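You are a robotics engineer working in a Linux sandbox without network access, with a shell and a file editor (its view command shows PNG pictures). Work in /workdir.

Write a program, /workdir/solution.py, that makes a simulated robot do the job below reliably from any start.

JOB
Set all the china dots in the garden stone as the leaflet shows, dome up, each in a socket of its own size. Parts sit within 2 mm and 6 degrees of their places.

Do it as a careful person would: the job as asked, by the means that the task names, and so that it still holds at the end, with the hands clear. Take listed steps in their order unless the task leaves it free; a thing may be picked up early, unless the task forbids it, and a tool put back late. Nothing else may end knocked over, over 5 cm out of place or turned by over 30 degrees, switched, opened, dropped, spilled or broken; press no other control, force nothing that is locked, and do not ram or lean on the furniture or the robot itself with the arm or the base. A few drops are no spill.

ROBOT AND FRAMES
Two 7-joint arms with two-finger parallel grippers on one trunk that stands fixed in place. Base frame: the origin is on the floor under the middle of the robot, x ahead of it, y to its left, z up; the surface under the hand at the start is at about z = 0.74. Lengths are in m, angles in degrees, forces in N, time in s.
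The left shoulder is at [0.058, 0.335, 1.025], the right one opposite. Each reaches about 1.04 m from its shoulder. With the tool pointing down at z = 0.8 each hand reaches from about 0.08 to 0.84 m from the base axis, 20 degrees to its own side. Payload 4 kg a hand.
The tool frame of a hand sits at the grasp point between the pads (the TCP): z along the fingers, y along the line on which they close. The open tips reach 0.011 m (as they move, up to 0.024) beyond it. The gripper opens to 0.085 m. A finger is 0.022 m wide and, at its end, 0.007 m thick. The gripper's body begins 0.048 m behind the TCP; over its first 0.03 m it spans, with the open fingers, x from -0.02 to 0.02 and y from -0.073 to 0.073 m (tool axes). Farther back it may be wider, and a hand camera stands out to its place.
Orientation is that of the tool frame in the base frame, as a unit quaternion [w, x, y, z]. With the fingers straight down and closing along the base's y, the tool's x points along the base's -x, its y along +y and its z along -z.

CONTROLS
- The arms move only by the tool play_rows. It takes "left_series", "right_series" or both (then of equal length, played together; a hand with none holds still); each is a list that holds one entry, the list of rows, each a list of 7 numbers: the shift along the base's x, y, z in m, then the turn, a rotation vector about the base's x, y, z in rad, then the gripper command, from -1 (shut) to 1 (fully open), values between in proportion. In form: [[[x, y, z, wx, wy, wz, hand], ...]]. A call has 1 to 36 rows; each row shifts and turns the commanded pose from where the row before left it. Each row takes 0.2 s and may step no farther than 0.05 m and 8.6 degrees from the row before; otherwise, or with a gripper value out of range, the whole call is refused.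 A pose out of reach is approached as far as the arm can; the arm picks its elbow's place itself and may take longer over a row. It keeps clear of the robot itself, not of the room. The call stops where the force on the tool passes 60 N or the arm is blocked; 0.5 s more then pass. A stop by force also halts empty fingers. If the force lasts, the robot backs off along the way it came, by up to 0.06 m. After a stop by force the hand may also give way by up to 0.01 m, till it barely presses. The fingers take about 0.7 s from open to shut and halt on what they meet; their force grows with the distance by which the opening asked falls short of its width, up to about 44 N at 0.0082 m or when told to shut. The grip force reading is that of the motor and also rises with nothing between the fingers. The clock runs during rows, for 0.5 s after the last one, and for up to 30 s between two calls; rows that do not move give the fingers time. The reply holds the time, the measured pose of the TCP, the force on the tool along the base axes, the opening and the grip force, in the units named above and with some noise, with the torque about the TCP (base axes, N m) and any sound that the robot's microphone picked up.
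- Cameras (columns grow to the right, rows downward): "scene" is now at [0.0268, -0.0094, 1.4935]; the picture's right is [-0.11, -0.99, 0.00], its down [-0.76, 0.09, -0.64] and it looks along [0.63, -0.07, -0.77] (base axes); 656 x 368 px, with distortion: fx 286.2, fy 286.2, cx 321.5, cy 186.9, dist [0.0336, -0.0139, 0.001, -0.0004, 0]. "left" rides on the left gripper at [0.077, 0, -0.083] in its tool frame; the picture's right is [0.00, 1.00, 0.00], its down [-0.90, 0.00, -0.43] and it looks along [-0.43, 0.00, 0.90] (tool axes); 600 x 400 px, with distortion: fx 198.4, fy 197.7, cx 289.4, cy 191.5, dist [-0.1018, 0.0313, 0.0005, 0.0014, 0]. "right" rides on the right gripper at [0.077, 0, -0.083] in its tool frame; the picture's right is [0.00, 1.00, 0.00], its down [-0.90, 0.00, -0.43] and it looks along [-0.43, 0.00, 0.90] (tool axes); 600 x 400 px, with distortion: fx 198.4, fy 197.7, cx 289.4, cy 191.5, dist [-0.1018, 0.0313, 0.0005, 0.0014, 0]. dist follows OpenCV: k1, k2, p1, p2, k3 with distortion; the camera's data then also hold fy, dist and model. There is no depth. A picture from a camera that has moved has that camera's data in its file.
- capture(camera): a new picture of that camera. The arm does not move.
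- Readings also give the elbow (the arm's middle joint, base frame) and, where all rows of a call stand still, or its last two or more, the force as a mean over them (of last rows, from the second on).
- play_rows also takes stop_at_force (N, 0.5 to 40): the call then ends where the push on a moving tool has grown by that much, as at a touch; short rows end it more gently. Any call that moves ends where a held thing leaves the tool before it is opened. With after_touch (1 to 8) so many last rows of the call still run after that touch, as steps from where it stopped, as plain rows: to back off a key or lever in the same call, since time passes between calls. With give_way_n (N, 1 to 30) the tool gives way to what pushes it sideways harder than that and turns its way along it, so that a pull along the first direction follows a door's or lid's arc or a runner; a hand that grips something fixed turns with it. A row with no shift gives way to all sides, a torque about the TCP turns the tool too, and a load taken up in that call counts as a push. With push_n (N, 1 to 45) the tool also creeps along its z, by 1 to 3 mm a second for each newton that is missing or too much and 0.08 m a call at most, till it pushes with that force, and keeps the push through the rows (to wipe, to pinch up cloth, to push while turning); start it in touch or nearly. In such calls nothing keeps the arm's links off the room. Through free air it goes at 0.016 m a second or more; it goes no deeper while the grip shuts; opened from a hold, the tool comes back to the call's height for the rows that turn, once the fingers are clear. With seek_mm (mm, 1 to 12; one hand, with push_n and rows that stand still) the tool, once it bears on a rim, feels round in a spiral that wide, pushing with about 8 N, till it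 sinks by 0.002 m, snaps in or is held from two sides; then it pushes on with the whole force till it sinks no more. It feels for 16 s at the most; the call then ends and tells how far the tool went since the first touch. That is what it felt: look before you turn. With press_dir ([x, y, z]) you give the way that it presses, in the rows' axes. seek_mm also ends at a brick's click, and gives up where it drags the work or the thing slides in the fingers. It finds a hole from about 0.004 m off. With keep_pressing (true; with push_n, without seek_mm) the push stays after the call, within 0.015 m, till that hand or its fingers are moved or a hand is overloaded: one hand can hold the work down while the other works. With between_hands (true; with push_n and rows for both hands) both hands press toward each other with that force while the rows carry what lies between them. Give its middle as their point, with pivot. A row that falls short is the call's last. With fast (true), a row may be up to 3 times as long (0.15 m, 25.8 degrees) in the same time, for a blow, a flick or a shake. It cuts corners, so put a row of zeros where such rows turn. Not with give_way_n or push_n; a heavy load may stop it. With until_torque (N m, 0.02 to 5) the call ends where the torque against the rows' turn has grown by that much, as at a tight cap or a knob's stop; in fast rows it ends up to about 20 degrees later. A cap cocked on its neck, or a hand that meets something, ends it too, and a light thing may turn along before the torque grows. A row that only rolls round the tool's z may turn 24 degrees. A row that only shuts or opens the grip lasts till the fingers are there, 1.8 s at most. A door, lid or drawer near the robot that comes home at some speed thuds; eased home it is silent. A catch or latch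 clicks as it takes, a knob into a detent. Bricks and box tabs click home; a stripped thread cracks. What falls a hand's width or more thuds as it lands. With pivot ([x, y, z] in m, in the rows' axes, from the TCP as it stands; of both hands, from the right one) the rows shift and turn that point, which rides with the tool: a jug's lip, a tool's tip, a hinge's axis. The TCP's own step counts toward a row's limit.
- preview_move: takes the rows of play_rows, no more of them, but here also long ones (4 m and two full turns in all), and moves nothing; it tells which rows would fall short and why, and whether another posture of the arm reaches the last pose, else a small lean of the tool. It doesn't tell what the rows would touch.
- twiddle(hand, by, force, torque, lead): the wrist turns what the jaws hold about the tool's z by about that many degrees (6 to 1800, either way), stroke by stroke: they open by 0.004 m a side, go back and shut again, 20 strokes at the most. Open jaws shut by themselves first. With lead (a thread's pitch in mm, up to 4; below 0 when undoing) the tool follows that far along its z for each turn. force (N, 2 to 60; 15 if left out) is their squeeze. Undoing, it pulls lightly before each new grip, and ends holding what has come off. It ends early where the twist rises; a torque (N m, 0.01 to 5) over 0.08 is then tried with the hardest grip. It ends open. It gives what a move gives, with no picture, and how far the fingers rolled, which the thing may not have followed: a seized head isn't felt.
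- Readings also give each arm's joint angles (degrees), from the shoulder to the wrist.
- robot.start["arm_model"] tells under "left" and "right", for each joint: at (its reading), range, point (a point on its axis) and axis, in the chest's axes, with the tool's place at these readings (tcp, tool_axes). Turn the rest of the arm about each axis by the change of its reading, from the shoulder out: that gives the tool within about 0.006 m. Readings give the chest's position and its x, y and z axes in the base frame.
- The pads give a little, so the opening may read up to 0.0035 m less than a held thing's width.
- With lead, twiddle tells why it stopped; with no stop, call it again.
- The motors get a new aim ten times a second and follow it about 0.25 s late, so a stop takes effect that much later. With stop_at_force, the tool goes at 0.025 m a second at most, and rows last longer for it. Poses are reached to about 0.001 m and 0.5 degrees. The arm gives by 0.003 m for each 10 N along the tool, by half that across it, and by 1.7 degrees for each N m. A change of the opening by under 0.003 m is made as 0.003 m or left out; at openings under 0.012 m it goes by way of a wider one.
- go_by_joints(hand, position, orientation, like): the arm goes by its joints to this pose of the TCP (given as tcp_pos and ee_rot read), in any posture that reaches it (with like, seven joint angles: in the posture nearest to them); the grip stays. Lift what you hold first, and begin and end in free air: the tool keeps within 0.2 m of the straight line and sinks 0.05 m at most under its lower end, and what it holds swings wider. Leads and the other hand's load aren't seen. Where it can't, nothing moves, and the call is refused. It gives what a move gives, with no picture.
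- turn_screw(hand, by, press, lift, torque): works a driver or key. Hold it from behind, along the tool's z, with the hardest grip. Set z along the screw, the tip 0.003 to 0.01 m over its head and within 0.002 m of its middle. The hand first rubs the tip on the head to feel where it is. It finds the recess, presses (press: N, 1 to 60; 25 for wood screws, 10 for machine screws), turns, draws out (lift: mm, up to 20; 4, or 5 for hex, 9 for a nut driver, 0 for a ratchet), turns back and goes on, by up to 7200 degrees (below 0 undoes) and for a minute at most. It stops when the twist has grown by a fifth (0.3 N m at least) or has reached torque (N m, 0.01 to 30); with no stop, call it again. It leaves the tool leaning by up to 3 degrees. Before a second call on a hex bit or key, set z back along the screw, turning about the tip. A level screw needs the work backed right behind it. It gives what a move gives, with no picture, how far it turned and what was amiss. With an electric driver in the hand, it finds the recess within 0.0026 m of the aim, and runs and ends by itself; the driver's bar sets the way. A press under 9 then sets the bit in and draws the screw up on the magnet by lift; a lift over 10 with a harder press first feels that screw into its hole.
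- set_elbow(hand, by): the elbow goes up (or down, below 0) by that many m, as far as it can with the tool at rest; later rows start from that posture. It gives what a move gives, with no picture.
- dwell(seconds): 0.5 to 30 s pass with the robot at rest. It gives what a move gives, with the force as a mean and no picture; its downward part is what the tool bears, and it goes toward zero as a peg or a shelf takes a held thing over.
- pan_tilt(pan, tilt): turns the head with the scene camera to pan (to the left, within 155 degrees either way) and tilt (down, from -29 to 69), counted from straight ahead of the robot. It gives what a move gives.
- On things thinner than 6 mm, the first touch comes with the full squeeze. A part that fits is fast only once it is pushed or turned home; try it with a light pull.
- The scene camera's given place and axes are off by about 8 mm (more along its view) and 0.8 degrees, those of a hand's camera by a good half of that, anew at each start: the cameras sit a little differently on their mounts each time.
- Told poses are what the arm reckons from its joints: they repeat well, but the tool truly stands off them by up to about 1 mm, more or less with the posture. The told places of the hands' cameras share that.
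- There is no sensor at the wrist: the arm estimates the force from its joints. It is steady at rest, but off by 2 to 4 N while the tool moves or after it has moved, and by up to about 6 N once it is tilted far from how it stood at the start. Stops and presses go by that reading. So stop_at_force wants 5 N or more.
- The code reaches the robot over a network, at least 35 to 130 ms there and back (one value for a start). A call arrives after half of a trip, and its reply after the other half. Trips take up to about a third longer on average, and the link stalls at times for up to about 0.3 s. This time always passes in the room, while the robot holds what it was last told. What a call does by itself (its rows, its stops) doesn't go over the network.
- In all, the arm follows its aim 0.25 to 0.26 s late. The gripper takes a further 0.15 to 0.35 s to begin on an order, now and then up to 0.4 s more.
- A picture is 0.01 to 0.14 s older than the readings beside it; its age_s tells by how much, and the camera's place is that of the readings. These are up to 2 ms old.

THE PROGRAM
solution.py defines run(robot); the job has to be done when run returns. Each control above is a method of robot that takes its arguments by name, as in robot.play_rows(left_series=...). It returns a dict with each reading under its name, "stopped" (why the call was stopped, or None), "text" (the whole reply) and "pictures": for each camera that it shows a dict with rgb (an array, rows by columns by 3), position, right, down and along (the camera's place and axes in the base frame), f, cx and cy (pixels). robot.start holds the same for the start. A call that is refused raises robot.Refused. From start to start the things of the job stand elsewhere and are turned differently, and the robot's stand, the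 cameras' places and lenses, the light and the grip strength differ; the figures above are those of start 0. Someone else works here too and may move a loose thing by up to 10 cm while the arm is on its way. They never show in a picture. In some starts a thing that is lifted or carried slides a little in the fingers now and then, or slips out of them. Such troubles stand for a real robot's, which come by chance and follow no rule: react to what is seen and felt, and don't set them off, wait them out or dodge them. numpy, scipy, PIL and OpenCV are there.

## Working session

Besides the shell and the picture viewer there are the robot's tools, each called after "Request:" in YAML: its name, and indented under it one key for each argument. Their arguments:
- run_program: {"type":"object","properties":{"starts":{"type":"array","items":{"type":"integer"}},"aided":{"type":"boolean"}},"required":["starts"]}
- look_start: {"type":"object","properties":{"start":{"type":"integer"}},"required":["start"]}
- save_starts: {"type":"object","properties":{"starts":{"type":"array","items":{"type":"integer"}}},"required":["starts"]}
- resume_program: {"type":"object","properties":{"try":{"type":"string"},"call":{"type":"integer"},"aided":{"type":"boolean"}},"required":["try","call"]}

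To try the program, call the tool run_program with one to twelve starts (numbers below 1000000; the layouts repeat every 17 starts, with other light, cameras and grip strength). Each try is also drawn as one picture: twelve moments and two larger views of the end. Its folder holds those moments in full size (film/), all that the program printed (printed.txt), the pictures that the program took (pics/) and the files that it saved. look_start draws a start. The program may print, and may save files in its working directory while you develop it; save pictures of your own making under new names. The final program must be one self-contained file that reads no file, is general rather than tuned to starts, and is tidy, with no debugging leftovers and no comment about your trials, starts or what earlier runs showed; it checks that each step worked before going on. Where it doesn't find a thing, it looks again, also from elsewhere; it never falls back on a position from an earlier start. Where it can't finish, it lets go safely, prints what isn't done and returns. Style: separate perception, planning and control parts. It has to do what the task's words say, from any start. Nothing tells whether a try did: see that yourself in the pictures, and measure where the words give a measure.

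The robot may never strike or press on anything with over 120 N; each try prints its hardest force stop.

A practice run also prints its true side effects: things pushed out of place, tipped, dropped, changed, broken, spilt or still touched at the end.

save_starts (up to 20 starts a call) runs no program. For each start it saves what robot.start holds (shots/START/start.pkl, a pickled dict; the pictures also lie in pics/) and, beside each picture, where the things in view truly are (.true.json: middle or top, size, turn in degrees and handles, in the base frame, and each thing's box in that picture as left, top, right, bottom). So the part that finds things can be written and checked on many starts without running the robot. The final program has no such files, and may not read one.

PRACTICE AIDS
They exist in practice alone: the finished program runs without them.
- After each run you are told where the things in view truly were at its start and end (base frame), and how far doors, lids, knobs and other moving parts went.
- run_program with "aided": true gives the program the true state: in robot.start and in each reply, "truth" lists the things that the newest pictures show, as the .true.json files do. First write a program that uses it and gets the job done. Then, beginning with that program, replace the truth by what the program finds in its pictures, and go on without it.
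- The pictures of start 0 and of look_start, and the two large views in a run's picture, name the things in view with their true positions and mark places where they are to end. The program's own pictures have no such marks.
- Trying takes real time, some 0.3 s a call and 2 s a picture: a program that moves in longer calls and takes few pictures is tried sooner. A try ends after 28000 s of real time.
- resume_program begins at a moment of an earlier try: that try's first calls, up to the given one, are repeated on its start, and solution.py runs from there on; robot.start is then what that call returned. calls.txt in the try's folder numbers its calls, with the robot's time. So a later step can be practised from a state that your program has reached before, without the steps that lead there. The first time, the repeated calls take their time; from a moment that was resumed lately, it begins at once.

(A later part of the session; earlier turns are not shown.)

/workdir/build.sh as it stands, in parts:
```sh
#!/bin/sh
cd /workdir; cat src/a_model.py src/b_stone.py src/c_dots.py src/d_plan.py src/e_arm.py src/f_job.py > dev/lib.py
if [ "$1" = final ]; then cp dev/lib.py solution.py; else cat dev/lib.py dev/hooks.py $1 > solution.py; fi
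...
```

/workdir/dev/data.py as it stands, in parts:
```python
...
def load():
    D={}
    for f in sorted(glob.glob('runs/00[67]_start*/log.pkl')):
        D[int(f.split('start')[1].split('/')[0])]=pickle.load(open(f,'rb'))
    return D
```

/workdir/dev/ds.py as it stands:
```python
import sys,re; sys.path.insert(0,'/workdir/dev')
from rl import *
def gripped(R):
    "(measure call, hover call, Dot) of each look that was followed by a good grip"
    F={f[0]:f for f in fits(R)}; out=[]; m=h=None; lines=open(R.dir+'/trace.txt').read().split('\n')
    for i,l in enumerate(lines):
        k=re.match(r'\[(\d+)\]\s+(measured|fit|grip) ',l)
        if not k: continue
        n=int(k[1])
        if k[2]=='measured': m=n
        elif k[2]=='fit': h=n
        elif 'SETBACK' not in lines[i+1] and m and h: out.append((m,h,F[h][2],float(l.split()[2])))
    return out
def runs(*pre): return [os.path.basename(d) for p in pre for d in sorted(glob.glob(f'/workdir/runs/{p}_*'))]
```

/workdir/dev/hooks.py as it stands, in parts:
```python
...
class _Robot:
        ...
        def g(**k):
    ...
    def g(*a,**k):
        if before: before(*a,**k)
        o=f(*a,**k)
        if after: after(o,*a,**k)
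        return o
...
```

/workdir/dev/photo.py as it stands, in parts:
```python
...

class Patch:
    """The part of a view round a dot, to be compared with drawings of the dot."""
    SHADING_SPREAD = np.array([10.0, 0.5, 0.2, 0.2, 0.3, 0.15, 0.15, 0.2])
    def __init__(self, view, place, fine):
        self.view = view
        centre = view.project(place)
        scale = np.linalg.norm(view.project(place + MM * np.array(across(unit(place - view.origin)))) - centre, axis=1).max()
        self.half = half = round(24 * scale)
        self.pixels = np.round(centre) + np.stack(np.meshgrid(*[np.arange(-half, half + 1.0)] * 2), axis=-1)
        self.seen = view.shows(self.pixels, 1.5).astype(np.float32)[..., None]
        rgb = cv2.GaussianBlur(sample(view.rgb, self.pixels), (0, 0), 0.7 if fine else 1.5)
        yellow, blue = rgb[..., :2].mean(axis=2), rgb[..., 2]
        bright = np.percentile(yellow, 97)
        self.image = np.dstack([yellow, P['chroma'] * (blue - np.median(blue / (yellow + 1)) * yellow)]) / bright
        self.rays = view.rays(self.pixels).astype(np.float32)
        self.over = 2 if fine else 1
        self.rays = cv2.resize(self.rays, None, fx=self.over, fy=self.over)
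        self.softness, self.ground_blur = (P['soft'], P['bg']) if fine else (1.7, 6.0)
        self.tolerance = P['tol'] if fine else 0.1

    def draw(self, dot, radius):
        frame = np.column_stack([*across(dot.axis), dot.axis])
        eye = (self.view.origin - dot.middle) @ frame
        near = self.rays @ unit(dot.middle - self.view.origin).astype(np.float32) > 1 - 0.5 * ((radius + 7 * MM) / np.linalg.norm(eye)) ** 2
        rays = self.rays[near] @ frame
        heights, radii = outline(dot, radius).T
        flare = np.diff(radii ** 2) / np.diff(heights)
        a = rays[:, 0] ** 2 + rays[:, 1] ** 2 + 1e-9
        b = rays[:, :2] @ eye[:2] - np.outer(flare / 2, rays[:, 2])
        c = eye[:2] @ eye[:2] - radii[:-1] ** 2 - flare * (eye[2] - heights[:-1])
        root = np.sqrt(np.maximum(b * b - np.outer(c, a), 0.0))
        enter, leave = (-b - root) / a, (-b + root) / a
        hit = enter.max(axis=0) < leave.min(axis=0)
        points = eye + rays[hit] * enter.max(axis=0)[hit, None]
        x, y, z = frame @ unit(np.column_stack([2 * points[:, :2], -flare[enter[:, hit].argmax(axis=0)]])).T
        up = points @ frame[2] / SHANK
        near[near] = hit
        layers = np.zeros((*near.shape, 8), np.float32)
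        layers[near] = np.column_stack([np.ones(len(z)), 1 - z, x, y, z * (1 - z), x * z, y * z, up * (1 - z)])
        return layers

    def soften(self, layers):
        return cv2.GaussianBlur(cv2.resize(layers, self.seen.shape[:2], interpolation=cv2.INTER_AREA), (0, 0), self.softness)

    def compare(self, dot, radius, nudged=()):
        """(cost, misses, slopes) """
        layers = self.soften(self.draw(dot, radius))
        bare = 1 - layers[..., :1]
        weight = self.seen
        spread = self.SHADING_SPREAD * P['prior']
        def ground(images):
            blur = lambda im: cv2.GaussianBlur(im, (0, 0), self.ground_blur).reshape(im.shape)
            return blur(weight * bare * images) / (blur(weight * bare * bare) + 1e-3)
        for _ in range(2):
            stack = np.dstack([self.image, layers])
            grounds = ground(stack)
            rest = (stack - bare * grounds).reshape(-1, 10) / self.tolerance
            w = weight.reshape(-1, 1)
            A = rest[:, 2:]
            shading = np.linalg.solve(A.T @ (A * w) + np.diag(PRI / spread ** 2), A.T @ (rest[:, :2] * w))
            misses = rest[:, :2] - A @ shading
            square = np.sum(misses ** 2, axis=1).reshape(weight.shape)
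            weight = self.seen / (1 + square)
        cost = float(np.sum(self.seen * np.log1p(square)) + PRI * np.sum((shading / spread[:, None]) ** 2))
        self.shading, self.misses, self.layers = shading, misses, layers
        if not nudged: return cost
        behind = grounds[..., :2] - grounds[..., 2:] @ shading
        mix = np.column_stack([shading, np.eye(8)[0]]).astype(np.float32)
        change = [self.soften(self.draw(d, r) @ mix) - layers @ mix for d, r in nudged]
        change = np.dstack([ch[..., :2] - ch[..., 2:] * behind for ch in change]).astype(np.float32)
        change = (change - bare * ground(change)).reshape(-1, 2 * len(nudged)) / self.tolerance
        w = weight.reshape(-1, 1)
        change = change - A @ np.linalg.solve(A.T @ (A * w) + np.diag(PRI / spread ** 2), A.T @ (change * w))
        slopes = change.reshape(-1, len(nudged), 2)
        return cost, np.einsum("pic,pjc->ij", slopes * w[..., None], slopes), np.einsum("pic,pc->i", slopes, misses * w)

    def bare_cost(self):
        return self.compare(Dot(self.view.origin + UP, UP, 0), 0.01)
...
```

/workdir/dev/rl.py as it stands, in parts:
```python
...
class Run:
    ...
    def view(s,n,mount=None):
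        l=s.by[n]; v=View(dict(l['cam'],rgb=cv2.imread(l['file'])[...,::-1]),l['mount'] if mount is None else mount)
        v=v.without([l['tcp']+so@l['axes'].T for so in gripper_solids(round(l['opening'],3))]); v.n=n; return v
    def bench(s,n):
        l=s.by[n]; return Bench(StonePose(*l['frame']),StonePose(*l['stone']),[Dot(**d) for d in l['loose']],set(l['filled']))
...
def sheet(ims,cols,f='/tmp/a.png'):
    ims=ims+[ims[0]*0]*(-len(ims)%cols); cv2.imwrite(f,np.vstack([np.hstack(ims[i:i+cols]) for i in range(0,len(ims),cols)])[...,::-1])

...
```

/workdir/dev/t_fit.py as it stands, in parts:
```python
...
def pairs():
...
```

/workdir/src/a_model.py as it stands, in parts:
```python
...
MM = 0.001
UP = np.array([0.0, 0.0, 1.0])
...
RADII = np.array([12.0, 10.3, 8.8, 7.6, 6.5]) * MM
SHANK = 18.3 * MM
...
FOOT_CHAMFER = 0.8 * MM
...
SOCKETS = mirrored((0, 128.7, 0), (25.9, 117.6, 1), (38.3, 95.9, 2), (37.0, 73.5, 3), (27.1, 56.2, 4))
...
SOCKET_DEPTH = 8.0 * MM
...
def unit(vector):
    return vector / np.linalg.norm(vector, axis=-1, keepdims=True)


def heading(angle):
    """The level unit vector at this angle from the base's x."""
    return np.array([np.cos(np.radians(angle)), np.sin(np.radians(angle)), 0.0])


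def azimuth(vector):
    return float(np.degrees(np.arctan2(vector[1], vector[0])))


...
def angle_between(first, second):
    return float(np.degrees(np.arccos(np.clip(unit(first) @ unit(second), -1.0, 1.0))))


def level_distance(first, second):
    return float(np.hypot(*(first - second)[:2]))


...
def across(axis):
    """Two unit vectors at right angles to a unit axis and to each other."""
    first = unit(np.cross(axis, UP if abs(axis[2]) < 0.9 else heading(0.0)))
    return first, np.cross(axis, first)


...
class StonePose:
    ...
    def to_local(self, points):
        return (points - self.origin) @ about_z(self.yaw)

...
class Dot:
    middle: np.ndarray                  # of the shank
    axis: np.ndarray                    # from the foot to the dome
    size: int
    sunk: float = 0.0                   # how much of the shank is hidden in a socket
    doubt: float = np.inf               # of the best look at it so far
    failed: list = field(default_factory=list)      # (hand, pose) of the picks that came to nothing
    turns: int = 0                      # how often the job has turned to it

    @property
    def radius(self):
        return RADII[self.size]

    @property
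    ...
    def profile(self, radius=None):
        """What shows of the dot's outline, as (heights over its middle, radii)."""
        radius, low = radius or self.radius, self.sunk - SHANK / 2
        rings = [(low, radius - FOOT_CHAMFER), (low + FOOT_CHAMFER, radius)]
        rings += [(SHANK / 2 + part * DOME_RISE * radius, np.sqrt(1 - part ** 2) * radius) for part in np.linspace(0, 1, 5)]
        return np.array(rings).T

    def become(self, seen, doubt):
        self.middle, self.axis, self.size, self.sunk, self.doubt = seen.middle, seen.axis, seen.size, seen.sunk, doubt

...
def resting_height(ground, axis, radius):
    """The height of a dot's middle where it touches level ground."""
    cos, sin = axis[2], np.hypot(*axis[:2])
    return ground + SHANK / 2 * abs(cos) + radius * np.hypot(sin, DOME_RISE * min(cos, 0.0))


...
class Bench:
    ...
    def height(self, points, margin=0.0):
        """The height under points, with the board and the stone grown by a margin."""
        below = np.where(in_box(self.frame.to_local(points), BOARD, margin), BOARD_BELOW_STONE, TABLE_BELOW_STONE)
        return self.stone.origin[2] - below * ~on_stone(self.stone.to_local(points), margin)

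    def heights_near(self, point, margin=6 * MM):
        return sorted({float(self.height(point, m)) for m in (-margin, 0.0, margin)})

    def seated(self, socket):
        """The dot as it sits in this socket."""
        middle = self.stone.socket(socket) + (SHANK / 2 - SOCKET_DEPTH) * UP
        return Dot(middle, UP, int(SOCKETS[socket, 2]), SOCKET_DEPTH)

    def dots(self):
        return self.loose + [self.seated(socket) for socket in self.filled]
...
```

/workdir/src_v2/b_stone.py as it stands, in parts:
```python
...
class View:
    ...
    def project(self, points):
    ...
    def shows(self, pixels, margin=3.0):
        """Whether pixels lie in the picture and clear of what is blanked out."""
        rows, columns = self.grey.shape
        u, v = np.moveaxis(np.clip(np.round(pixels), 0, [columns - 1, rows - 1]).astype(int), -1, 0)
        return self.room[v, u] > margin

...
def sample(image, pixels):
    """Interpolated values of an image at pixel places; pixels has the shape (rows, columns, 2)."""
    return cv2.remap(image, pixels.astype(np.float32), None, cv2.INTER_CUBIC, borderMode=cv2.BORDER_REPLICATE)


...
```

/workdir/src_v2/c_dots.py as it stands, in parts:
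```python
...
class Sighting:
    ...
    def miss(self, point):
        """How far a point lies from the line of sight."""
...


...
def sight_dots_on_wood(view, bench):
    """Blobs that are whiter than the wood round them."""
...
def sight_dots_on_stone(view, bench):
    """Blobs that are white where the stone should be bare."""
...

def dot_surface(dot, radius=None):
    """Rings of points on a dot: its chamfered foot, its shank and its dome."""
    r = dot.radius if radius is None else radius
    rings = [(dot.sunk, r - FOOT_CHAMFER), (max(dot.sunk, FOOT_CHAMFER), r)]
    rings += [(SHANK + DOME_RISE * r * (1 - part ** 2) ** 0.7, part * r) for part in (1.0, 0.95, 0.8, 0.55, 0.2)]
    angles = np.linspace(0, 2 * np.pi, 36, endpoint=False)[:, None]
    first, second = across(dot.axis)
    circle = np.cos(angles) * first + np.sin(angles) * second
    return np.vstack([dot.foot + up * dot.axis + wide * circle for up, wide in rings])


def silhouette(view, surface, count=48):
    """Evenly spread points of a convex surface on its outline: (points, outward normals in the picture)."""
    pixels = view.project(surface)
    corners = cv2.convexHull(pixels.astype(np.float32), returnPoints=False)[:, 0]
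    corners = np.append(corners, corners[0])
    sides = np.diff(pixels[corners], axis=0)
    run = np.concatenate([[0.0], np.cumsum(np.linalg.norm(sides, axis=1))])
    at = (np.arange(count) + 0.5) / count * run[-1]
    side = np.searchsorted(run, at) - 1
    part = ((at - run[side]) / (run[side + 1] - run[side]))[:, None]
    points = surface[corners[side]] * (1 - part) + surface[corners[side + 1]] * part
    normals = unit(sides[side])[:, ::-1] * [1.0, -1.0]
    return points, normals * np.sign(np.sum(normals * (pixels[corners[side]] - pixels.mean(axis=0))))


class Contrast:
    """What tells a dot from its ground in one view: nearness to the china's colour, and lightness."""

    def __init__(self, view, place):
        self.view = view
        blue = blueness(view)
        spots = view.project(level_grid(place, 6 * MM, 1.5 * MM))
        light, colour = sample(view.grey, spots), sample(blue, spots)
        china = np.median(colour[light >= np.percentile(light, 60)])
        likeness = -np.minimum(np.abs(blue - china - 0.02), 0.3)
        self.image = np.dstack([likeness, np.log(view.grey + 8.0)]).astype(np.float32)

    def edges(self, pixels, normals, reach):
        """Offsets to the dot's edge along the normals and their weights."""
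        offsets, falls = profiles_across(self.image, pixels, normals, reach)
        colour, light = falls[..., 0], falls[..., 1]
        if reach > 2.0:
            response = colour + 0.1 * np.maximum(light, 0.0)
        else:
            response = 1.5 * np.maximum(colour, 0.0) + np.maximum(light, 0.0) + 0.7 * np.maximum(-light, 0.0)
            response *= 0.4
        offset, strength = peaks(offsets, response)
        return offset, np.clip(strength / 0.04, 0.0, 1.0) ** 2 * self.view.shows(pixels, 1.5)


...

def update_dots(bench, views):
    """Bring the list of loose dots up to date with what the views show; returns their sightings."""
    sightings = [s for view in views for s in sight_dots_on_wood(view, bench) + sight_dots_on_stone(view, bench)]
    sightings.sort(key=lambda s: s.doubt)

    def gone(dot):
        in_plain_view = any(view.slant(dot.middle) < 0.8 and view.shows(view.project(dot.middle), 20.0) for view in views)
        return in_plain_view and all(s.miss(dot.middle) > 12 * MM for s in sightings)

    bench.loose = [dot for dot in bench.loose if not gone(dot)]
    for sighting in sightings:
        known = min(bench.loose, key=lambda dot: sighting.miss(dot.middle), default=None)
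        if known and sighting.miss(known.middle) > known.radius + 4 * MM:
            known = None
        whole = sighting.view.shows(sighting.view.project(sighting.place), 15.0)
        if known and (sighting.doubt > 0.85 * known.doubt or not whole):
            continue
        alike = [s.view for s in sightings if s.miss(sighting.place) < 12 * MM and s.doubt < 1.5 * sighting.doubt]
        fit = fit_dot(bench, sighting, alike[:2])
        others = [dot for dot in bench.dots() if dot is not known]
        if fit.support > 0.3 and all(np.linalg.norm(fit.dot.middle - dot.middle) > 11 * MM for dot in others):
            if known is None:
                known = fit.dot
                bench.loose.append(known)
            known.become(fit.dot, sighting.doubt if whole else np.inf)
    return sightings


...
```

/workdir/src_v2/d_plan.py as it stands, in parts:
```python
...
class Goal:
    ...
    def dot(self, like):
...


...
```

```bash
cd /workdir && python3 - <<'E'
s=open('src/a_model.py').read()
s=s.replace("    sunk: float = 0.0                   # how much of the shank is hidden in a socket\n","")
s=s.replace('''        """What shows of the dot's outline, as (heights over its middle, radii)."""
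        radius, low = radius or self.radius, self.sunk - SHANK / 2
        rings = [(low, radius - FOOT_CHAMFER), (low + FOOT_CHAMFER, radius)]
''','''        """The dot's outline from its foot to its top, as (heights over its middle, radii)."""
        radius = radius or self.radius
        rings = [(-SHANK / 2 - 0.02 * MM, 0.0), (-SHANK / 2, radius - FOOT_CHAMFER), (FOOT_CHAMFER - SHANK / 2, radius)]
''')
s=s.replace("self.middle, self.axis, self.size, self.sunk, self.doubt = seen.middle, seen.axis, seen.size, seen.sunk, doubt","self.middle, self.axis, self.size, self.doubt = seen.middle, seen.axis, seen.size, doubt")
s=s.replace("return Dot(middle, UP, int(SOCKETS[socket, 2]), SOCKET_DEPTH)","return Dot(middle, UP, int(SOCKETS[socket, 2]))")
s=s.replace('''    def heights_near(self, point, margin=6 * MM):
        return sorted({float(self.height(point, m)) for m in (-margin, 0.0, margin)})
''','''    def heights_near(self, point, margin=6 * MM):
        """The heights that a dot near a point may rest on, from the lowest up."""
        return sorted({float(self.height(point, m)) for m in (-margin, 0.0, margin)})

    def socket_at(self, point, within):
        """The socket whose middle is within some distance of a point, or None."""
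        distances = np.linalg.norm(self.stone.to_local(point)[:2] - SOCKETS[:, :2], axis=1)
        return int(distances.argmin()) if distances.min() < within else None
''')
open('src/a_model.py','w').write(s)

s=open('src/c_dots.py').read()
a=s.index("def dot_surface"); b=s.index("def silhouette")
s=s[:a]+'''def dot_surface(dot):
    """Rings of points on a dot."""
    angles = np.linspace(0, 2 * np.pi, 36, endpoint=False)[:, None]
    first, second = across(dot.axis)
    circle = np.cos(angles) * first + np.sin(angles) * second
    return np.vstack([dot.middle + up * dot.axis + wide * circle for up, wide in dot.profile().T[1:]])


'''+s[b:]
a=s.index("class Contrast"); b=s.index("def update_dots")
s=s[:a]+'''class Patch:
    """The part of a view round a place, to be compared with drawings of a dot.

    A drawing is a mix of shading layers in front of a smooth ground; both are fitted to the picture.
    """
    SHADING_STIFFNESS = 10.0 / np.array([10.0, 0.5, 0.2, 0.2, 0.3, 0.15, 0.15, 0.2]) ** 2

    def __init__(self, view, place, floor, fine=True):
        self.eye, self.floor = view.origin, floor
        grain, self.softness, self.ground_blur, tolerance = (0.7, 1.05, 2.5, 0.035) if fine else (1.5, 1.7, 6.0, 0.1)
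        centre, beside = view.project(place), np.array(across(unit(place - view.origin)))
        half = round(24 * np.linalg.norm(view.project(place + MM * beside) - centre, axis=1).max())
        pixels = np.round(centre) + np.stack(np.meshgrid(*[np.arange(-half, half + 1.0)] * 2), axis=-1)
        self.seen = view.shows(pixels, 1.5).astype(np.float32)[..., None]
        rgb = cv2.GaussianBlur(sample(view.rgb, pixels), (0, 0), grain)
        yellow, blue = rgb[..., :2].mean(axis=2), rgb[..., 2]
        colour = 2.0 * (blue - np.median(blue / (yellow + 1)) * yellow)
        self.image = np.dstack([yellow, colour]) / (tolerance * np.percentile(yellow, 97) + 0.1)
        self.stiffness = self.SHADING_STIFFNESS * tolerance ** 2
        self.rays = cv2.resize(view.rays(pixels).astype(np.float32), None, fx=1 + fine, fy=1 + fine)

    def draw(self, dot, radius):
        """The dot's shading layers, by casting rays at the paraboloids through its rings; the first is its mask."""
        frame = np.column_stack([*across(dot.axis), dot.axis])
        eye = (self.eye - dot.middle) @ frame
        near = self.rays @ unit(dot.middle - self.eye) > 1 - 0.5 * ((radius + 7 * MM) / np.linalg.norm(eye)) ** 2
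        rays = self.rays[near] @ frame
        heights, radii = dot.profile(radius)
        flare = np.diff(radii ** 2) / np.diff(heights)
        a = rays[:, 0] ** 2 + rays[:, 1] ** 2 + 1e-9
        b = rays[:, :2] @ eye[:2] - np.outer(flare / 2, rays[:, 2])
        c = eye[:2] @ eye[:2] - radii[:-1] ** 2 - flare * (eye[2] - heights[:-1])
        root = np.sqrt(np.maximum(b * b - np.outer(c, a), 0.0))
        enter, leave = (-b - root) / a, (-b + root) / a
        points = eye + rays * enter.max(axis=0)[:, None]
        up = points @ frame[2]
        hit = (enter.max(axis=0) < leave.min(axis=0)) & (dot.middle[2] + up > self.floor - 0.5 * MM)
        x, y, z = frame @ unit(np.column_stack([2 * points[hit, :2], -flare[enter[:, hit].argmax(axis=0)]])).T
        near[near] = hit
        layers = np.zeros((*near.shape, 8), np.float32)
        layers[near] = np.column_stack([np.ones(len(z)), 1 - z, x, y, z * (1 - z), x * z, y * z, up[hit] / SHANK * (1 - z)])
        return layers

    def soften(self, layers):
        return cv2.GaussianBlur(cv2.resize(layers, self.seen.shape[:2], interpolation=cv2.INTER_AREA), (0, 0), self.softness)

    def ground(self, images, bare, weight):
        """The smooth ground that best accounts for images where it is bare."""
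        sums = cv2.GaussianBlur(weight * bare * np.dstack([bare, images]), (0, 0), self.ground_blur)
        return sums[..., 1:] / (sums[..., :1] + 1e-3)

    def mix(self, layers, images, weight):
        """The mix of the layers that best accounts for images."""
        weighted = (layers * weight).reshape(-1, layers.shape[2]).T
        return np.linalg.solve(weighted @ layers.reshape(weighted.shape[1], -1) + np.diag(self.stiffness),
                               weighted @ images.reshape(weighted.shape[1], -1)).astype(np.float32)

    def compare(self, dot, radius, nudged=()):
        """How a drawing differs from the picture: (cost at each pixel, the dot's mask, normal equations).

        The equations are those for steps towards the nudged (dot, radius) pairs.
        """
        layers = self.soften(self.draw(dot, radius))
        bare, both, weight = 1 - layers[..., :1], np.dstack([self.image, layers]), self.seen
        for _ in range(2):
            grounds = self.ground(both, bare, weight)
            image, shades = np.split(both - bare * grounds, [2], axis=2)
            shading = self.mix(shades, image, weight)
            misses = image - shades @ shading
            square = np.sum(misses ** 2, axis=2, keepdims=True)
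            weight = self.seen / (1 + square)
        costs = self.seen * np.log1p(square) + self.stiffness @ np.sum(shading ** 2, axis=1) * (1 - bare) / (1e-3 + np.sum(1 - bare))
        if not nudged:
            return costs, 1 - bare, None
        paint = np.column_stack([shading, np.eye(8, dtype=np.float32)[0]])
        behind = grounds[..., :2] - grounds[..., 2:] @ shading
        changes = [self.soften(self.draw(*other) @ paint) - layers @ paint for other in nudged]
        slopes = np.dstack([change[..., :2] - change[..., 2:] * behind for change in changes])
        slopes -= bare * self.ground(slopes, bare, weight)
        slopes -= shades @ self.mix(shades, slopes, weight)
        rows = (np.dstack([slopes, misses]) * np.sqrt(weight)).reshape(-1, len(nudged) + 1, 2).swapaxes(1, 2)
        rows = rows.reshape(-1, len(nudged) + 1)
        return costs, 1 - bare, rows[:, :-1].T @ rows

    def likeness(self, dot):
        """How much of what stands out from the ground in a dot's place is accounted for by that dot, up to 1."""
        costs, mask, _ = self.compare(dot, dot.radius)
        without = self.compare(replace(dot, middle=dot.middle - UP), dot.radius)[0]
        return float(np.sum(without - costs) / (np.sum(without[mask > 0.02]) + 10.0))


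@dataclass
class DotFit:
    dot: Dot
    radius: float                       # as it is seen, not as its size has it
    ground: float
    cost: float
    likeness: float = 0.0               # in the view where it is least


# How far a dot may stray from a first guess: its middle (x, y, z in mm), its axis (sideways and
# upward, in degrees) and its radius (mm). NUDGES are small steps in the same terms.
NUDGES = np.array([0.6, 0.6, 0.6, 3.0, 3.0, 0.4])
STANDING, LYING, ON_ITS_DOME = np.array([[9, 9, 0.7, 0, 0, 3], [9, 9, 0.7, 30, 0, 3], [9, 9, 0.7, 20, 20, 3]])
COCKED = np.array([9, 9, 6, 40, 40, 0])


def leeway(dot):
    return STANDING if dot.tilt < 45.0 else LYING if dot.tilt < 135.0 else ON_ITS_DOME


def refine_dot(patches, guess, spread, rounds=8):
    """Move the drawing of a dot that rests on the guess's ground till it best matches all patches."""
    sideways, upward = across(guess.dot.axis)

    def dot_at(y):
        axis = unit(guess.dot.axis + np.tan(np.radians(y[3])) * sideways + np.tan(np.radians(y[4])) * upward)
        middle = np.array([*y[:2] * MM, y[2] * MM + resting_height(guess.ground, axis, y[5] * MM)])
        return replace(guess.dot, middle=middle, axis=axis, size=int(np.abs(RADII - y[5] * MM).argmin())), y[5] * MM

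    home = np.array([*guess.dot.middle[:2] / MM, 0.0, 0.0, 0.0, guess.radius / MM])
    x, free = home.copy(), np.nonzero(spread)[0]
    prior = 30.0 * (NUDGES[free] / spread[free]) ** 2
    for _ in range(rounds):
        nudged = [dot_at(x + step) for step in np.diag(NUDGES)[free]]
        equations = sum(patch.compare(*dot_at(x), nudged)[2] for patch in patches)
        step = np.linalg.solve(equations[:, :-1] + np.diag(prior), equations[:, -1] - prior * ((x - home) / NUDGES)[free])
        x[free] += NUDGES[free] * np.clip(1.3 * step, -5.0, 5.0)
        x[3:] = np.clip(x[3:], [-60.0, -60.0, 5.0], [60.0, 60.0, 14.0])
        if np.abs(step).max() < 0.15:
            break
    cost = sum(patch.compare(*dot_at(x))[0].sum() for patch in patches) + prior[free == 2].sum() * (x[2] / NUDGES[2]) ** 2
    return DotFit(*dot_at(x), guess.ground, float(cost))


def guess_on_ray(eye, point, ground, axis, radius):
    """A dot that rests on a ground where it is seen in line with a point."""
    middle = eye + (point - eye) * (resting_height(ground, axis, radius) - eye[2]) / (point[2] - eye[2])
    return DotFit(Dot(middle, axis, 0), radius, ground, np.inf)


def fit_dot(bench, sighting, views):
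    """The best account of a sighted dot in these views: its size, its place, and how it stands or lies."""
    def ranked(fits):
        return sorted(fits, key=lambda fit: fit.cost)

    eye, place, grounds = sighting.view.origin, sighting.place, bench.heights_near(sighting.place)
    coarse, patches = ([Patch(view, place, grounds[0], fine) for view in views] for fine in (False, True))
    starts = list(product(grounds, [UP] + [heading(angle) for angle in range(0, 180, 45)]))
    if bench.socket_at(place, 16 * MM) is not None:
        starts.append((grounds[0] - SOCKET_DEPTH, UP))
    guesses = [guess_on_ray(eye, place, *start, np.clip(sighting.radius, RADII[-1], RADII[0])) for start in starts]
    rough = ranked(refine_dot(coarse, guess, leeway(guess.dot), 6) for guess in guesses)
    fine = []
    for fit in [fit for fit in rough if fit.dot.tilt < 45.0][:2] + [fit for fit in rough if fit.dot.tilt > 45.0][:2]:
        if not any(other.ground == fit.ground and angle_between(other.dot.axis, fit.dot.axis) < 20.0 for other in fine):
            turned = guess_on_ray(eye, fit.dot.middle + 0.25 * fit.radius * fit.dot.axis, fit.ground, -fit.dot.axis, fit.radius)
            fine += [refine_dot(patches, guess, leeway(guess.dot)) for guess in (fit, turned)]
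    sized = [replace(fit, radius=fit.dot.radius) for fit in ranked(fine)[:3]]
    sized = ranked(refine_dot(patches, guess, leeway(guess.dot) * [1, 1, 1, 1, 1, 0], 4) for guess in sized)
    best = sized[0]
    best.likeness = min(patch.likeness(best.dot) for patch in patches)
    best.all = (rough, fine, sized, patches)
    return best


'''+s[b:]
open('src/c_dots.py','w').write(s)
E
./build.sh
cat > dev/t_photo.py <<'E'
import sys,time; sys.path.insert(0,'/workdir/dev')
from ds import *
from multiprocessing import Pool
cv2.setNumThreads(1)
def desc(f): return f's{f.dot.size} r{f.radius*1e3:.1f} t{f.dot.tilt:.0f} az{azimuth(f.dot.axis):.0f} g{f.ground*1e3:.0f} c{f.cost:.0f}'
def margin(f):
    o=[g.cost for g in f.all[2]+f.all[1] if angle_between(g.dot.axis,f.dot.axis)>40]
    return min(o)-f.cost
def sighted(R,n,d,within=.014):
    v=R.view(n); b=R.bench(n); S=sight_dots_on_wood(v,b)+sight_dots_on_stone(v,b); s=min(S,key=lambda s:s.miss(d.middle),default=None)
    return s if s and s.miss(d.middle)<within else None
def one(name):
    R=Run(name); out=[]
    for m,h,d,w in gripped(R):
        s=sighted(R,m,d)
        if not s: out.append((name,m,h,d,w,None,None)); continue
        r=[]
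        for vs in ([s.view],[s.view,R.view(h)]):
            t=time.process_time(); f=fit_dot(R.bench(m),s,vs); f.t=time.process_time()-t; f.margin=margin(f); f.free=min(f.all[1],key=lambda f:f.cost).radius; del f.all; r.append(f)
        out.append((name,m,h,d,w,*r))
    return out
if __name__=='__main__':
    with Pool(2) as p: A=sum(p.map(one,runs(*sys.argv[1:])),[])
    pickle.dump(A,open('/tmp/A.pkl','wb'))
    for name,m,h,d,w,f1,f2 in A:
        if f1 is None: print(name,m,'not sighted'); continue
        if d.tilt>5 or any(f.dot.tilt>5 or f.dot.size!=d.size or f.margin<60 for f in (f1,f2)):
            print(name[4:],m,h,f's{d.size} t{d.tilt:.0f} az{azimuth(d.axis):.0f}',*[f'| {desc(f)} L{f.likeness:.2f} m{f.margin:.0f}' for f in (f1,f2)])
    A=[a for a in A if a[5]]
    for k in (5,6):
        print(len(A),'t',np.mean([a[k].t for a in A]).round(2),'L',np.percentile([a[k].likeness for a in A],[0,2,10,50,90]).round(2),'margin',np.percentile([a[k].margin for a in A],[0,2,10,50]).round(),
          'dr',np.percentile([(a[k].free-a[3].radius)*1e3 for a in A],[0,5,50,95,100]).round(2),'dxy',np.percentile([level_distance(a[k].dot.middle,a[3].middle)*1e3 for a in A],[50,90,100]).round(2))
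E
time OMP_NUM_THREADS=1 python3 dev/t_photo.py 010
```

```text
start17 47 62 s0 t90 az88 | s0 r12.0 t90 az-92 g741 c1130 L0.87 m369 | s0 r12.0 t90 az-92 g741 c1768 L0.54 m358
start17 282 284 s1 t90 az-92 | s0 r12.0 t90 az-92 g741 c1115 L0.59 m131 | s1 r10.3 t90 az-92 g741 c1466 L0.79 m165
start17 328 330 s1 t90 az176 | s0 r12.0 t90 az177 g741 c971 L0.47 m62 | s1 r10.3 t90 az177 g741 c2285 L0.58 m235
start17 345 347 s1 t90 az170 | s1 r10.3 t90 az170 g739 c747 L0.80 m117 | s1 r10.3 t90 az170 g739 c2912 L0.74 m503
start17 381 383 s1 t0 az0 | s0 r12.0 t0 az0 g750 c629 L0.50 m48 | s1 r10.3 t0 az0 g750 c1974 L0.59 m495
start17 420 422 s2 t0 az0 | s1 r10.3 t0 az0 g750 c749 L0.42 m16 | s1 r10.3 t0 az0 g750 c1462 L0.25 m45
start17 441 443 s2 t90 az94 | s2 r8.8 t90 az93 g739 c625 L0.86 m7 | s2 r8.8 t90 az-87 g739 c1484 L0.77 m75
start17 475 477 s2 t0 az0 | s1 r10.3 t0 az0 g748 c1073 L0.23 m9 | s2 r8.8 t0 az0 g748 c1125 L0.67 m672
start17 520 522 s3 t0 az0 | s2 r8.8 t0 az0 g750 c833 L0.55 m103 | s3 r7.6 t0 az0 g750 c1209 L0.88 m643
start17 540 542 s3 t0 az0 | s2 r8.8 t0 az0 g750 c634 L0.55 m61 | s2 r8.8 t0 az0 g750 c1207 L0.37 m186
start17 585 587 s4 t0 az0 | s4 r6.5 t0 az0 g749 c529 L0.90 m57 | s4 r6.5 t0 az0 g749 c1004 L0.70 m203
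start17 604 606 s4 t0 az0 | s4 r6.5 t166 az4 g748 c492 L0.71 m106 | s4 r6.5 t0 az0 g748 c806 L0.75 m120
start17 625 627 s4 t0 az0 | s4 r6.5 t173 az18 g750 c659 L0.73 m-4 | s4 r6.5 t0 az0 g750 c1055 L0.76 m191
start17 671 673 s0 t0 az0 | s0 r12.0 t168 az-8 g741 c613 L0.77 m28 | s0 r12.0 t167 az-9 g741 c1070 L0.76 m189
start18 117 119 s1 t0 az0 | s1 r10.3 t171 az16 g748 c1235 L0.33 m-218 | s1 r10.3 t0 az0 g748 c1420 L0.62 m915
start18 286 288 s2 t90 az96 | s1 r10.3 t90 az96 g740 c1101 L0.70 m51 | s1 r10.3 t90 az96 g740 c2265 L0.52 m49
start18 320 322 s2 t0 az0 | s2 r8.8 t175 az11 g749 c1111 L0.27 m-138 | s2 r8.8 t0 az0 g749 c1611 L0.58 m402
start18 360 362 s2 t0 az0 | s2 r8.8 t175 az93 g748 c1152 L0.33 m-178 | s2 r8.8 t0 az0 g748 c1966 L0.67 m563
start18 379 381 s3 t0 az0 | s2 r8.8 t0 az0 g748 c939 L0.49 m56 | s2 r8.8 t0 az0 g748 c1626 L0.38 m77
start18 398 400 s3 t0 az0 | s2 r8.8 t0 az0 g748 c825 L0.52 m3 | s3 r7.6 t0 az0 g748 c1562 L0.70 m403
start18 419 421 s3 t90 az91 | s2 r8.8 t90 az-90 g740 c928 L0.58 m-34 | s2 r8.8 t90 az90 g740 c1892 L0.43 m48
start18 472 474 s4 t0 az0 | s4 r6.5 t0 az0 g749 c613 L0.90 m55 | s4 r6.5 t0 az0 g749 c1170 L0.64 m158
start18 491 493 s4 t0 az0 | s4 r6.5 t0 az0 g749 c607 L0.77 m15 | s4 r6.5 t0 az0 g749 c1179 L0.72 m74
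start18 531 533 s4 t0 az0 | s3 r7.6 t0 az0 g748 c1676 L0.56 m71 | s4 r6.5 t0 az0 g748 c2513 L0.75 m350
start21 91 93 s1 t0 az0 | s0 r12.0 t0 az0 g748 c1300 L0.20 m57 | s0 r12.0 t0 az0 g748 c2395 L-0.07 m148
start21 112 114 s1 t90 az-176 | s1 r10.3 t90 az-177 g740 c1042 L0.88 m185 | s1 r10.3 t90 az-177 g740 c2352 L0.70 m181
start21 129 131 s1 t90 az-171 | s0 r12.0 t90 az8 g739 c931 L0.59 m-70 | s1 r10.3 t90 az-171 g739 c2580 L0.78 m255
start21 144 146 s1 t0 az0 | s0 r12.0 t0 az0 g739 c1330 L0.28 m261 | s1 r10.3 t0 az0 g739 c2742 L0.50 m702
start21 187 189 s1 t0 az0 | s0 r12.0 t0 az0 g740 c1439 L0.29 m43 | s1 r10.3 t0 az0 g740 c2776 L0.53 m643
start21 206 208 s2 t0 az0 | s2 r8.8 t167 az1 g749 c817 L0.55 m33 | s2 r8.8 t0 az0 g749 c1222 L0.69 m187
start21 225 227 s2 t0 az0 | s2 r8.8 t176 az-19 g749 c830 L0.55 m-106 | s2 r8.8 t0 az0 g749 c1223 L0.72 m271
start21 308 310 s2 t0 az0 | s2 r8.8 t163 az22 g749 c1144 L0.44 m-272 | s2 r8.8 t0 az0 g749 c1342 L0.56 m575
start21 529 531 s2 t0 az0 | s2 r8.8 t167 az80 g748 c978 L0.43 m-63 | s1 r10.3 t0 az0 g748 c1815 L0.13 m89
start21 562 564 s3 t0 az0 | s2 r8.8 t0 az0 g748 c853 L0.52 m59 | s2 r8.8 t0 az0 g748 c1648 L0.29 m11
start21 581 583 s3 t0 az0 | s2 r8.8 t0 az0 g748 c1015 L0.48 m25 | s2 r8.8 t0 az0 g748 c1969 L0.28 m79
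start21 640 642 s4 t0 az0 | s4 r6.5 t0 az0 g749 c510 L0.92 m39 | s4 r6.5 t0 az0 g749 c903 L0.70 m131
start21 680 682 s4 t0 az0 | s3 r7.6 t0 az0 g749 c814 L0.54 m13 | s4 r6.5 t0 az0 g749 c1051 L0.70 m330
start21 699 701 s4 t0 az0 | s4 r6.5 t170 az67 g749 c767 L0.67 m55 | s4 r6.5 t0 az0 g749 c1112 L0.67 m318
start22 166 168 s1 t0 az0 | s1 r10.3 t165 az28 g749 c1514 L0.27 m-353 | s1 r10.3 t0 az0 g749 c1826 L0.60 m1077
start22 247 249 s1 t0 az0 | s1 r10.3 t176 az62 g749 c1420 L0.22 m-398 | s1 r10.3 t0 az0 g749 c1879 L0.61 m669
start22 266 268 s2 t0 az0 | s1 r10.3 t0 az0 g749 c1273 L0.17 m53 | s2 r8.8 t0 az0 g749 c1865 L0.55 m483
start22 309 311 s2 t0 az0 | s2 r8.8 t176 az106 g749 c734 L0.73 m-25 | s2 r8.8 t0 az0 g749 c3040 L0.59 m460
start22 330 332 s2 t90 az-89 | s1 r10.3 t90 az91 g740 c1801 L0.49 m32 | s1 r10.3 t90 az91 g740 c2980 L0.36 m194
start22 345 347 s2 t90 az172 | s2 r8.8 t90 az-11 g749 c974 L0.82 m1 | s2 r8.8 t90 az170 g749 c2140 L0.65 m210
start22 384 386 s3 t0 az0 | s2 r8.8 t0 az0 g749 c896 L0.53 m37 | s3 r7.6 t0 az0 g749 c1209 L0.81 m444
start22 444 446 s3 t90 az176 | s2 r8.8 t90 az175 g740 c1665 L0.65 m77 | s3 r7.6 t90 az175 g740 c3437 L0.66 m116
start22 459 461 s3 t90 az-172 | s3 r7.6 t90 az10 g749 c1012 L0.75 m39 | s3 r7.6 t90 az-170 g749 c2031 L0.53 m276
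start22 499 501 s4 t0 az0 | s4 r6.5 t177 az172 g749 c978 L0.57 m58 | s4 r6.5 t0 az0 g749 c1410 L0.71 m147
start22 518 520 s4 t0 az0 | s4 r6.5 t175 az-153 g749 c1018 L0.53 m-42 | s4 r6.5 t0 az0 g749 c1509 L0.68 m244
start22 539 541 s4 t0 az0 | s4 r6.5 t165 az-4 g749 c736 L0.64 m4 | s4 r6.5 t0 az0 g749 c1054 L0.72 m270
start23 223 225 s2 t0 az0 | s2 r8.8 t170 az-54 g748 c1040 L0.44 m-52 | s2 r8.8 t0 az0 g748 c1392 L0.63 m394
start23 265 268 s3 t90 az179 | s1 r10.3 t90 az-1 g740 c1685 L0.36 m338 | s2 r8.8 t90 az179 g740 c2901 L0.43 m258
start23 281 283 s3 t90 az-167 | s2 r8.8 t90 az-167 g749 c881 L0.65 m-55 | s3 r7.6 t90 az-167 g749 c1424 L0.70 m328
start23 336 338 s3 t0 az0 | s3 r7.6 t168 az-55 g748 c972 L0.43 m1 | s3 r7.6 t0 az0 g748 c1413 L0.64 m351
start23 356 358 s3 t0 az0 | s2 r8.8 t0 az0 g748 c817 L0.40 m68 | s3 r7.6 t0 az0 g748 c1171 L0.63 m451
start23 401 403 s4 t0 az0 | s4 r6.5 t171 az-21 g748 c732 L0.58 m39 | s4 r6.5 t0 az0 g748 c1054 L0.73 m230
start25 110 112 s1 t0 az0 | s1 r10.3 t168 az74 g748 c1004 L0.37 m-162 | s1 r10.3 t0 az0 g748 c1325 L0.65 m554
start25 131 133 s1 t0 az0 | s1 r10.3 t164 az-0 g749 c1575 L0.19 m-467 | s1 r10.3 t0 az0 g749 c1577 L0.74 m1106
start25 169 171 s2 t0 az0 | s1 r10.3 t0 az0 g749 c1654 L0.33 m24 | s2 r8.8 t0 az0 g749 c1885 L0.71 m775
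start25 188 190 s2 t0 az0 | s2 r8.8 t158 az28 g749 c1050 L0.43 m-96 | s1 r10.3 t0 az0 g749 c2983 L0.13 m3
start25 209 211 s2 t0 az0 | s2 r8.8 t165 az72 g748 c869 L0.52 m-107 | s2 r8.8 t0 az0 g748 c1116 L0.66 m447
start25 228 230 s2 t0 az0 | s2 r8.8 t163 az40 g747 c734 L0.53 m-18 | s2 r8.8 t0 az0 g747 c1011 L0.75 m451
start25 263 268 s3 t90 az180 | s2 r8.8 t90 az-1 g739 c1513 L0.79 m56 | s3 r7.6 t90 az179 g739 c3136 L0.71 m122
start25 281 283 s3 t90 az-167 | s2 r8.8 t90 az-168 g748 c684 L0.67 m-13 | s3 r7.6 t90 az-168 g748 c1200 L0.70 m281
start25 336 338 s3 t0 az0 | s2 r8.8 t0 az0 g749 c813 L0.47 m28 | s3 r7.6 t0 az0 g749 c955 L0.68 m545
start25 357 359 s3 t0 az0 | s2 r8.8 t0 az0 g749 c682 L0.43 m78 | s2 r8.8 t0 az0 g749 c1271 L0.29 m85
start25 376 378 s4 t0 az0 | s4 r6.5 t176 az101 g740 c1771 L0.64 m-138 | s4 r6.5 t0 az0 g740 c2404 L0.62 m282
start25 395 397 s4 t0 az0 | s4 r6.5 t165 az31 g749 c625 L0.65 m47 | s3 r7.6 t0 az0 g749 c1158 L0.38 m51
start25 416 418 s4 t0 az0 | s4 r6.5 t0 az0 g748 c472 L0.87 m41 | s4 r6.5 t0 az0 g748 c896 L0.75 m95
start25 440 442 s4 t0 az0 | s4 r6.5 t0 az0 g748 c468 L0.92 m48 | s4 r6.5 t0 az0 g748 c840 L0.73 m149
start26 125 127 s1 t90 az180 | s1 r10.3 t90 az179 g739 c1273 L0.75 m230 | s1 r10.3 t90 az180 g739 c2980 L0.52 m496
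start26 188 190 s2 t90 az-96 | s1 r10.3 t90 az-96 g740 c1621 L0.47 m63 | s2 r8.8 t90 az-96 g740 c2256 L0.67 m103
start26 203 205 s2 t90 az177 | s2 r8.8 t90 az-4 g749 c1015 L0.67 m-53 | s2 r8.8 t90 az177 g749 c1820 L0.55 m254
start26 240 242 s2 t0 az0 | s1 r10.3 t0 az0 g749 c1089 L0.24 m18 | s2 r8.8 t0 az0 g749 c1325 L0.64 m533
start26 358 360 s3 t0 az0 | s2 r8.8 t0 az0 g749 c990 L0.44 m40 | s3 r7.6 t0 az0 g749 c1390 L0.66 m265
start26 436 438 s4 t0 az0 | s4 r6.5 t0 az0 g748 c531 L0.82 m14 | s4 r6.5 t0 az0 g748 c1010 L0.77 m153
start28 68 79 s0 t90 az-89 | s0 r12.0 t90 az92 g740 c880 L0.81 m45 | s0 r12.0 t90 az91 g740 c1627 L0.45 m79
start28 113 115 s0 t0 az0 | s0 r12.0 t0 az0 g740 c831 L1.00 m4 | s0 r12.0 t167 az25 g740 c1419 L0.82 m365
start28 133 135 s0 t0 az0 | s0 r12.0 t0 az0 g749 c908 L0.85 m223 | s0 r12.0 t167 az172 g749 c1687 L0.54 m234
start28 171 173 s1 t0 az0 | s0 r12.0 t0 az0 g748 c1031 L0.29 m0 | s1 r10.3 t0 az0 g748 c1309 L0.66 m459
start28 192 194 s1 t0 az0 | s1 r10.3 t0 az0 g739 c1151 L0.85 m324 | s0 r12.0 t0 az0 g739 c3264 L0.08 m96
start28 298 300 s2 t90 az-92 | s1 r10.3 t90 az-93 g740 c1459 L0.65 m125 | s2 r8.8 t90 az-93 g740 c2109 L0.85 m261
start28 313 315 s2 t90 az166 | s1 r10.3 t90 az165 g749 c925 L0.63 m29 | s2 r8.8 t90 az166 g749 c1414 L0.63 m387
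start28 328 330 s2 t0 az0 | s1 r10.3 t0 az0 g740 c996 L0.48 m72 | s2 r8.8 t0 az0 g740 c2234 L0.53 m470
start28 347 349 s2 t0 az0 | s1 r10.3 t0 az0 g748 c1190 L0.34 m96 | s1 r10.3 t0 az0 g748 c2055 L0.37 m256
start28 390 392 s2 t0 az0 | s2 r8.8 t175 az0 g749 c965 L0.34 m-182 | s2 r8.8 t0 az0 g749 c1430 L0.68 m394
start28 450 452 s3 t0 az0 | s3 r7.6 t0 az0 g748 c1572 L0.89 m328 | s2 r8.8 t0 az0 g748 c2969 L0.37 m111
start28 469 471 s3 t0 az0 | s3 r7.6 t175 az1 g748 c815 L0.69 m56 | s2 r8.8 t0 az0 g748 c1505 L0.29 m112
start28 509 511 s4 t0 az0 | s3 r7.6 t0 az0 g749 c721 L0.57 m57 | s3 r7.6 t0 az0 g749 c1360 L0.55 m76
168 t 0.64 L [0.17 0.23 0.37 0.74 0.9 ] margin [-467. -254.  -53.   98.] dr [-0.2  -0.13  0.61  1.33  2.9 ] dxy [0.19 1.48 3.3 ]
168 t 1.05 L [-0.07  0.17  0.43  0.66  0.75] margin [  3.  48. 107. 329.] dr [-0.21 -0.11  0.15  0.9   1.5 ] dxy [0.13 0.32 1.83]
real	2m43.518s
user	5m4.031s
sys	0m3.014s
```

```bash
cd /workdir && cat > /tmp/l.py <<'E'
import sys; sys.path.insert(0,'/workdir/dev')
from t_photo import *
A=pickle.load(open('/tmp/A.pkl','rb')); ims=[]
def show(p,dot,r,text=''):
    c,m,_=p.compare(dot,r); y=p.image[...,0]; y=y/y.max(); k=p.image[...,1]; k=(k-k.min())/np.ptp(k)
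    ims=[cv2.cvtColor(cv2.resize((np.clip(i,0,1)*255).astype(np.uint8),(150,150),interpolation=cv2.INTER_CUBIC),cv2.COLOR_GRAY2RGB) for i in (y,k,c[...,0]/3)]
    mm=cv2.resize(m,(150,150),interpolation=cv2.INTER_CUBIC); e=(np.abs(mm-.5)<.04)
    ims[1][e]=(255,0,0); cv2.putText(ims[0],text,(2,11),0,.38,(255,0,0),1); return np.hstack(ims)
for name,m in (('010_start17',420),('010_start21',91),('010_start22',266),('010_start25',188),('010_start28',509)):
    a=[a for a in A if a[0]==name and a[1]==m][0]; R=Run(name); d=a[3]; g=float(R.bench(m).height(d.middle))
    for fine in (False,True):
        ps=[Patch(R.view(m),d.middle,g,fine)]
        print(name,m,d.radius*1e3,fine,[round(refine_dot(ps,DotFit(d,d.radius+dr*MM,g,0),STANDING*[1,1,1,1,1,0]).cost) for dr in np.arange(-1.5,2.6,.5)])
        ims.append(show(ps[0],d,d.radius,str(m)))
    s=sighted(R,m,d); f=fit_dot(R.bench(m),s,[s.view]); print('  ',round(s.radius*1e3,1),[desc(x) for x in f.all[0][:2]],[desc(x) for x in f.all[1]])
sheet(ims,2)
E
python3 /tmp/l.py
```

```text
010_start17 420 8.8 False [396, 282, 202, 196, 214, 249, 290, 422, 450]
010_start17 420 8.8 True [1232, 951, 644, 440, 458, 539, 757, 1092, 1520]
   9.2 ['s1 r10.7 t0 az0 g750 c314', 's2 r8.7 t90 az132 g750 c742'] ['s1 r10.0 t0 az0 g750 c601', 's2 r8.9 t175 az92 g750 c967', 's4 r6.4 t90 az131 g750 c1711', 's4 r6.8 t90 az-53 g750 c1797', 's3 r7.2 t90 az-11 g750 c1832', 's2 r9.0 t90 az171 g750 c1862']
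010_start21 91 10.3 False [514, 369, 320, 320, 335, 338, 383, 429, 577]
010_start21 91 10.3 True [1687, 1386, 1043, 851, 907, 971, 1179, 1523, 1919]
   10.5 ['s0 r12.1 t0 az0 g748 c386', 's1 r9.6 t90 az129 g748 c700'] ['s0 r11.4 t0 az0 g748 c1031', 's1 r10.5 t169 az29 g748 c1484', 's2 r8.8 t90 az127 g748 c1943', 's3 r8.0 t90 az-54 g748 c1862', 's2 r8.7 t90 az92 g748 c2015', 's3 r7.8 t90 az-90 g748 c1967']
010_start22 266 8.8 False [516, 365, 291, 282, 289, 312, 359, 485, 613]
010_start22 266 8.8 True [1537, 1340, 995, 842, 855, 946, 1256, 1713, 2204]
   8.9 ['s1 r10.1 t0 az0 g749 c322', 's3 r8.0 t90 az37 g749 c869'] ['s1 r9.7 t0 az0 g749 c941', 's2 r9.0 t175 az-19 g749 c1545', 's4 r6.7 t90 az34 g749 c2250', 's4 r6.5 t90 az-148 g749 c2186', 's4 r6.7 t90 az-3 g749 c2324', 's4 r6.2 t90 az177 g749 c2223']
010_start25 188 8.8 False [502, 352, 294, 287, 308, 357, 390, 469, 611]
010_start25 188 8.8 True [1443, 1241, 922, 745, 752, 837, 1117, 1535, 2018]
   9.0 ['s1 r10.4 t0 az0 g749 c412', 's2 r9.1 t90 az88 g749 c891'] ['s1 r9.8 t0 az0 g749 c954', 's2 r9.0 t165 az21 g749 c1219', 's3 r7.1 t90 az89 g749 c2149', 's2 r8.7 t90 az-93 g749 c2263', 's4 r6.6 t90 az120 g749 c2088', 's4 r6.2 t90 az-62 g749 c1970']
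010_start28 509 6.500000000000001 False [395, 281, 200, 191, 221, 267, 325, 454, 514]
010_start28 509 6.500000000000001 True [1172, 970, 738, 555, 546, 619, 839, 1196, 1570]
   7.0 ['s2 r8.3 t0 az0 g749 c382', 's3 r7.3 t90 az-0 g749 c905'] ['s3 r7.6 t0 az0 g749 c743', 's4 r7.0 t174 az13 g749 c981', 's4 r5.1 t90 az-1 g749 c2106', 's4 r5.0 t90 az178 g749 c1992', 's4 r5.5 t90 az40 g749 c2065', 's4 r6.0 t90 az-138 g749 c2063']
```

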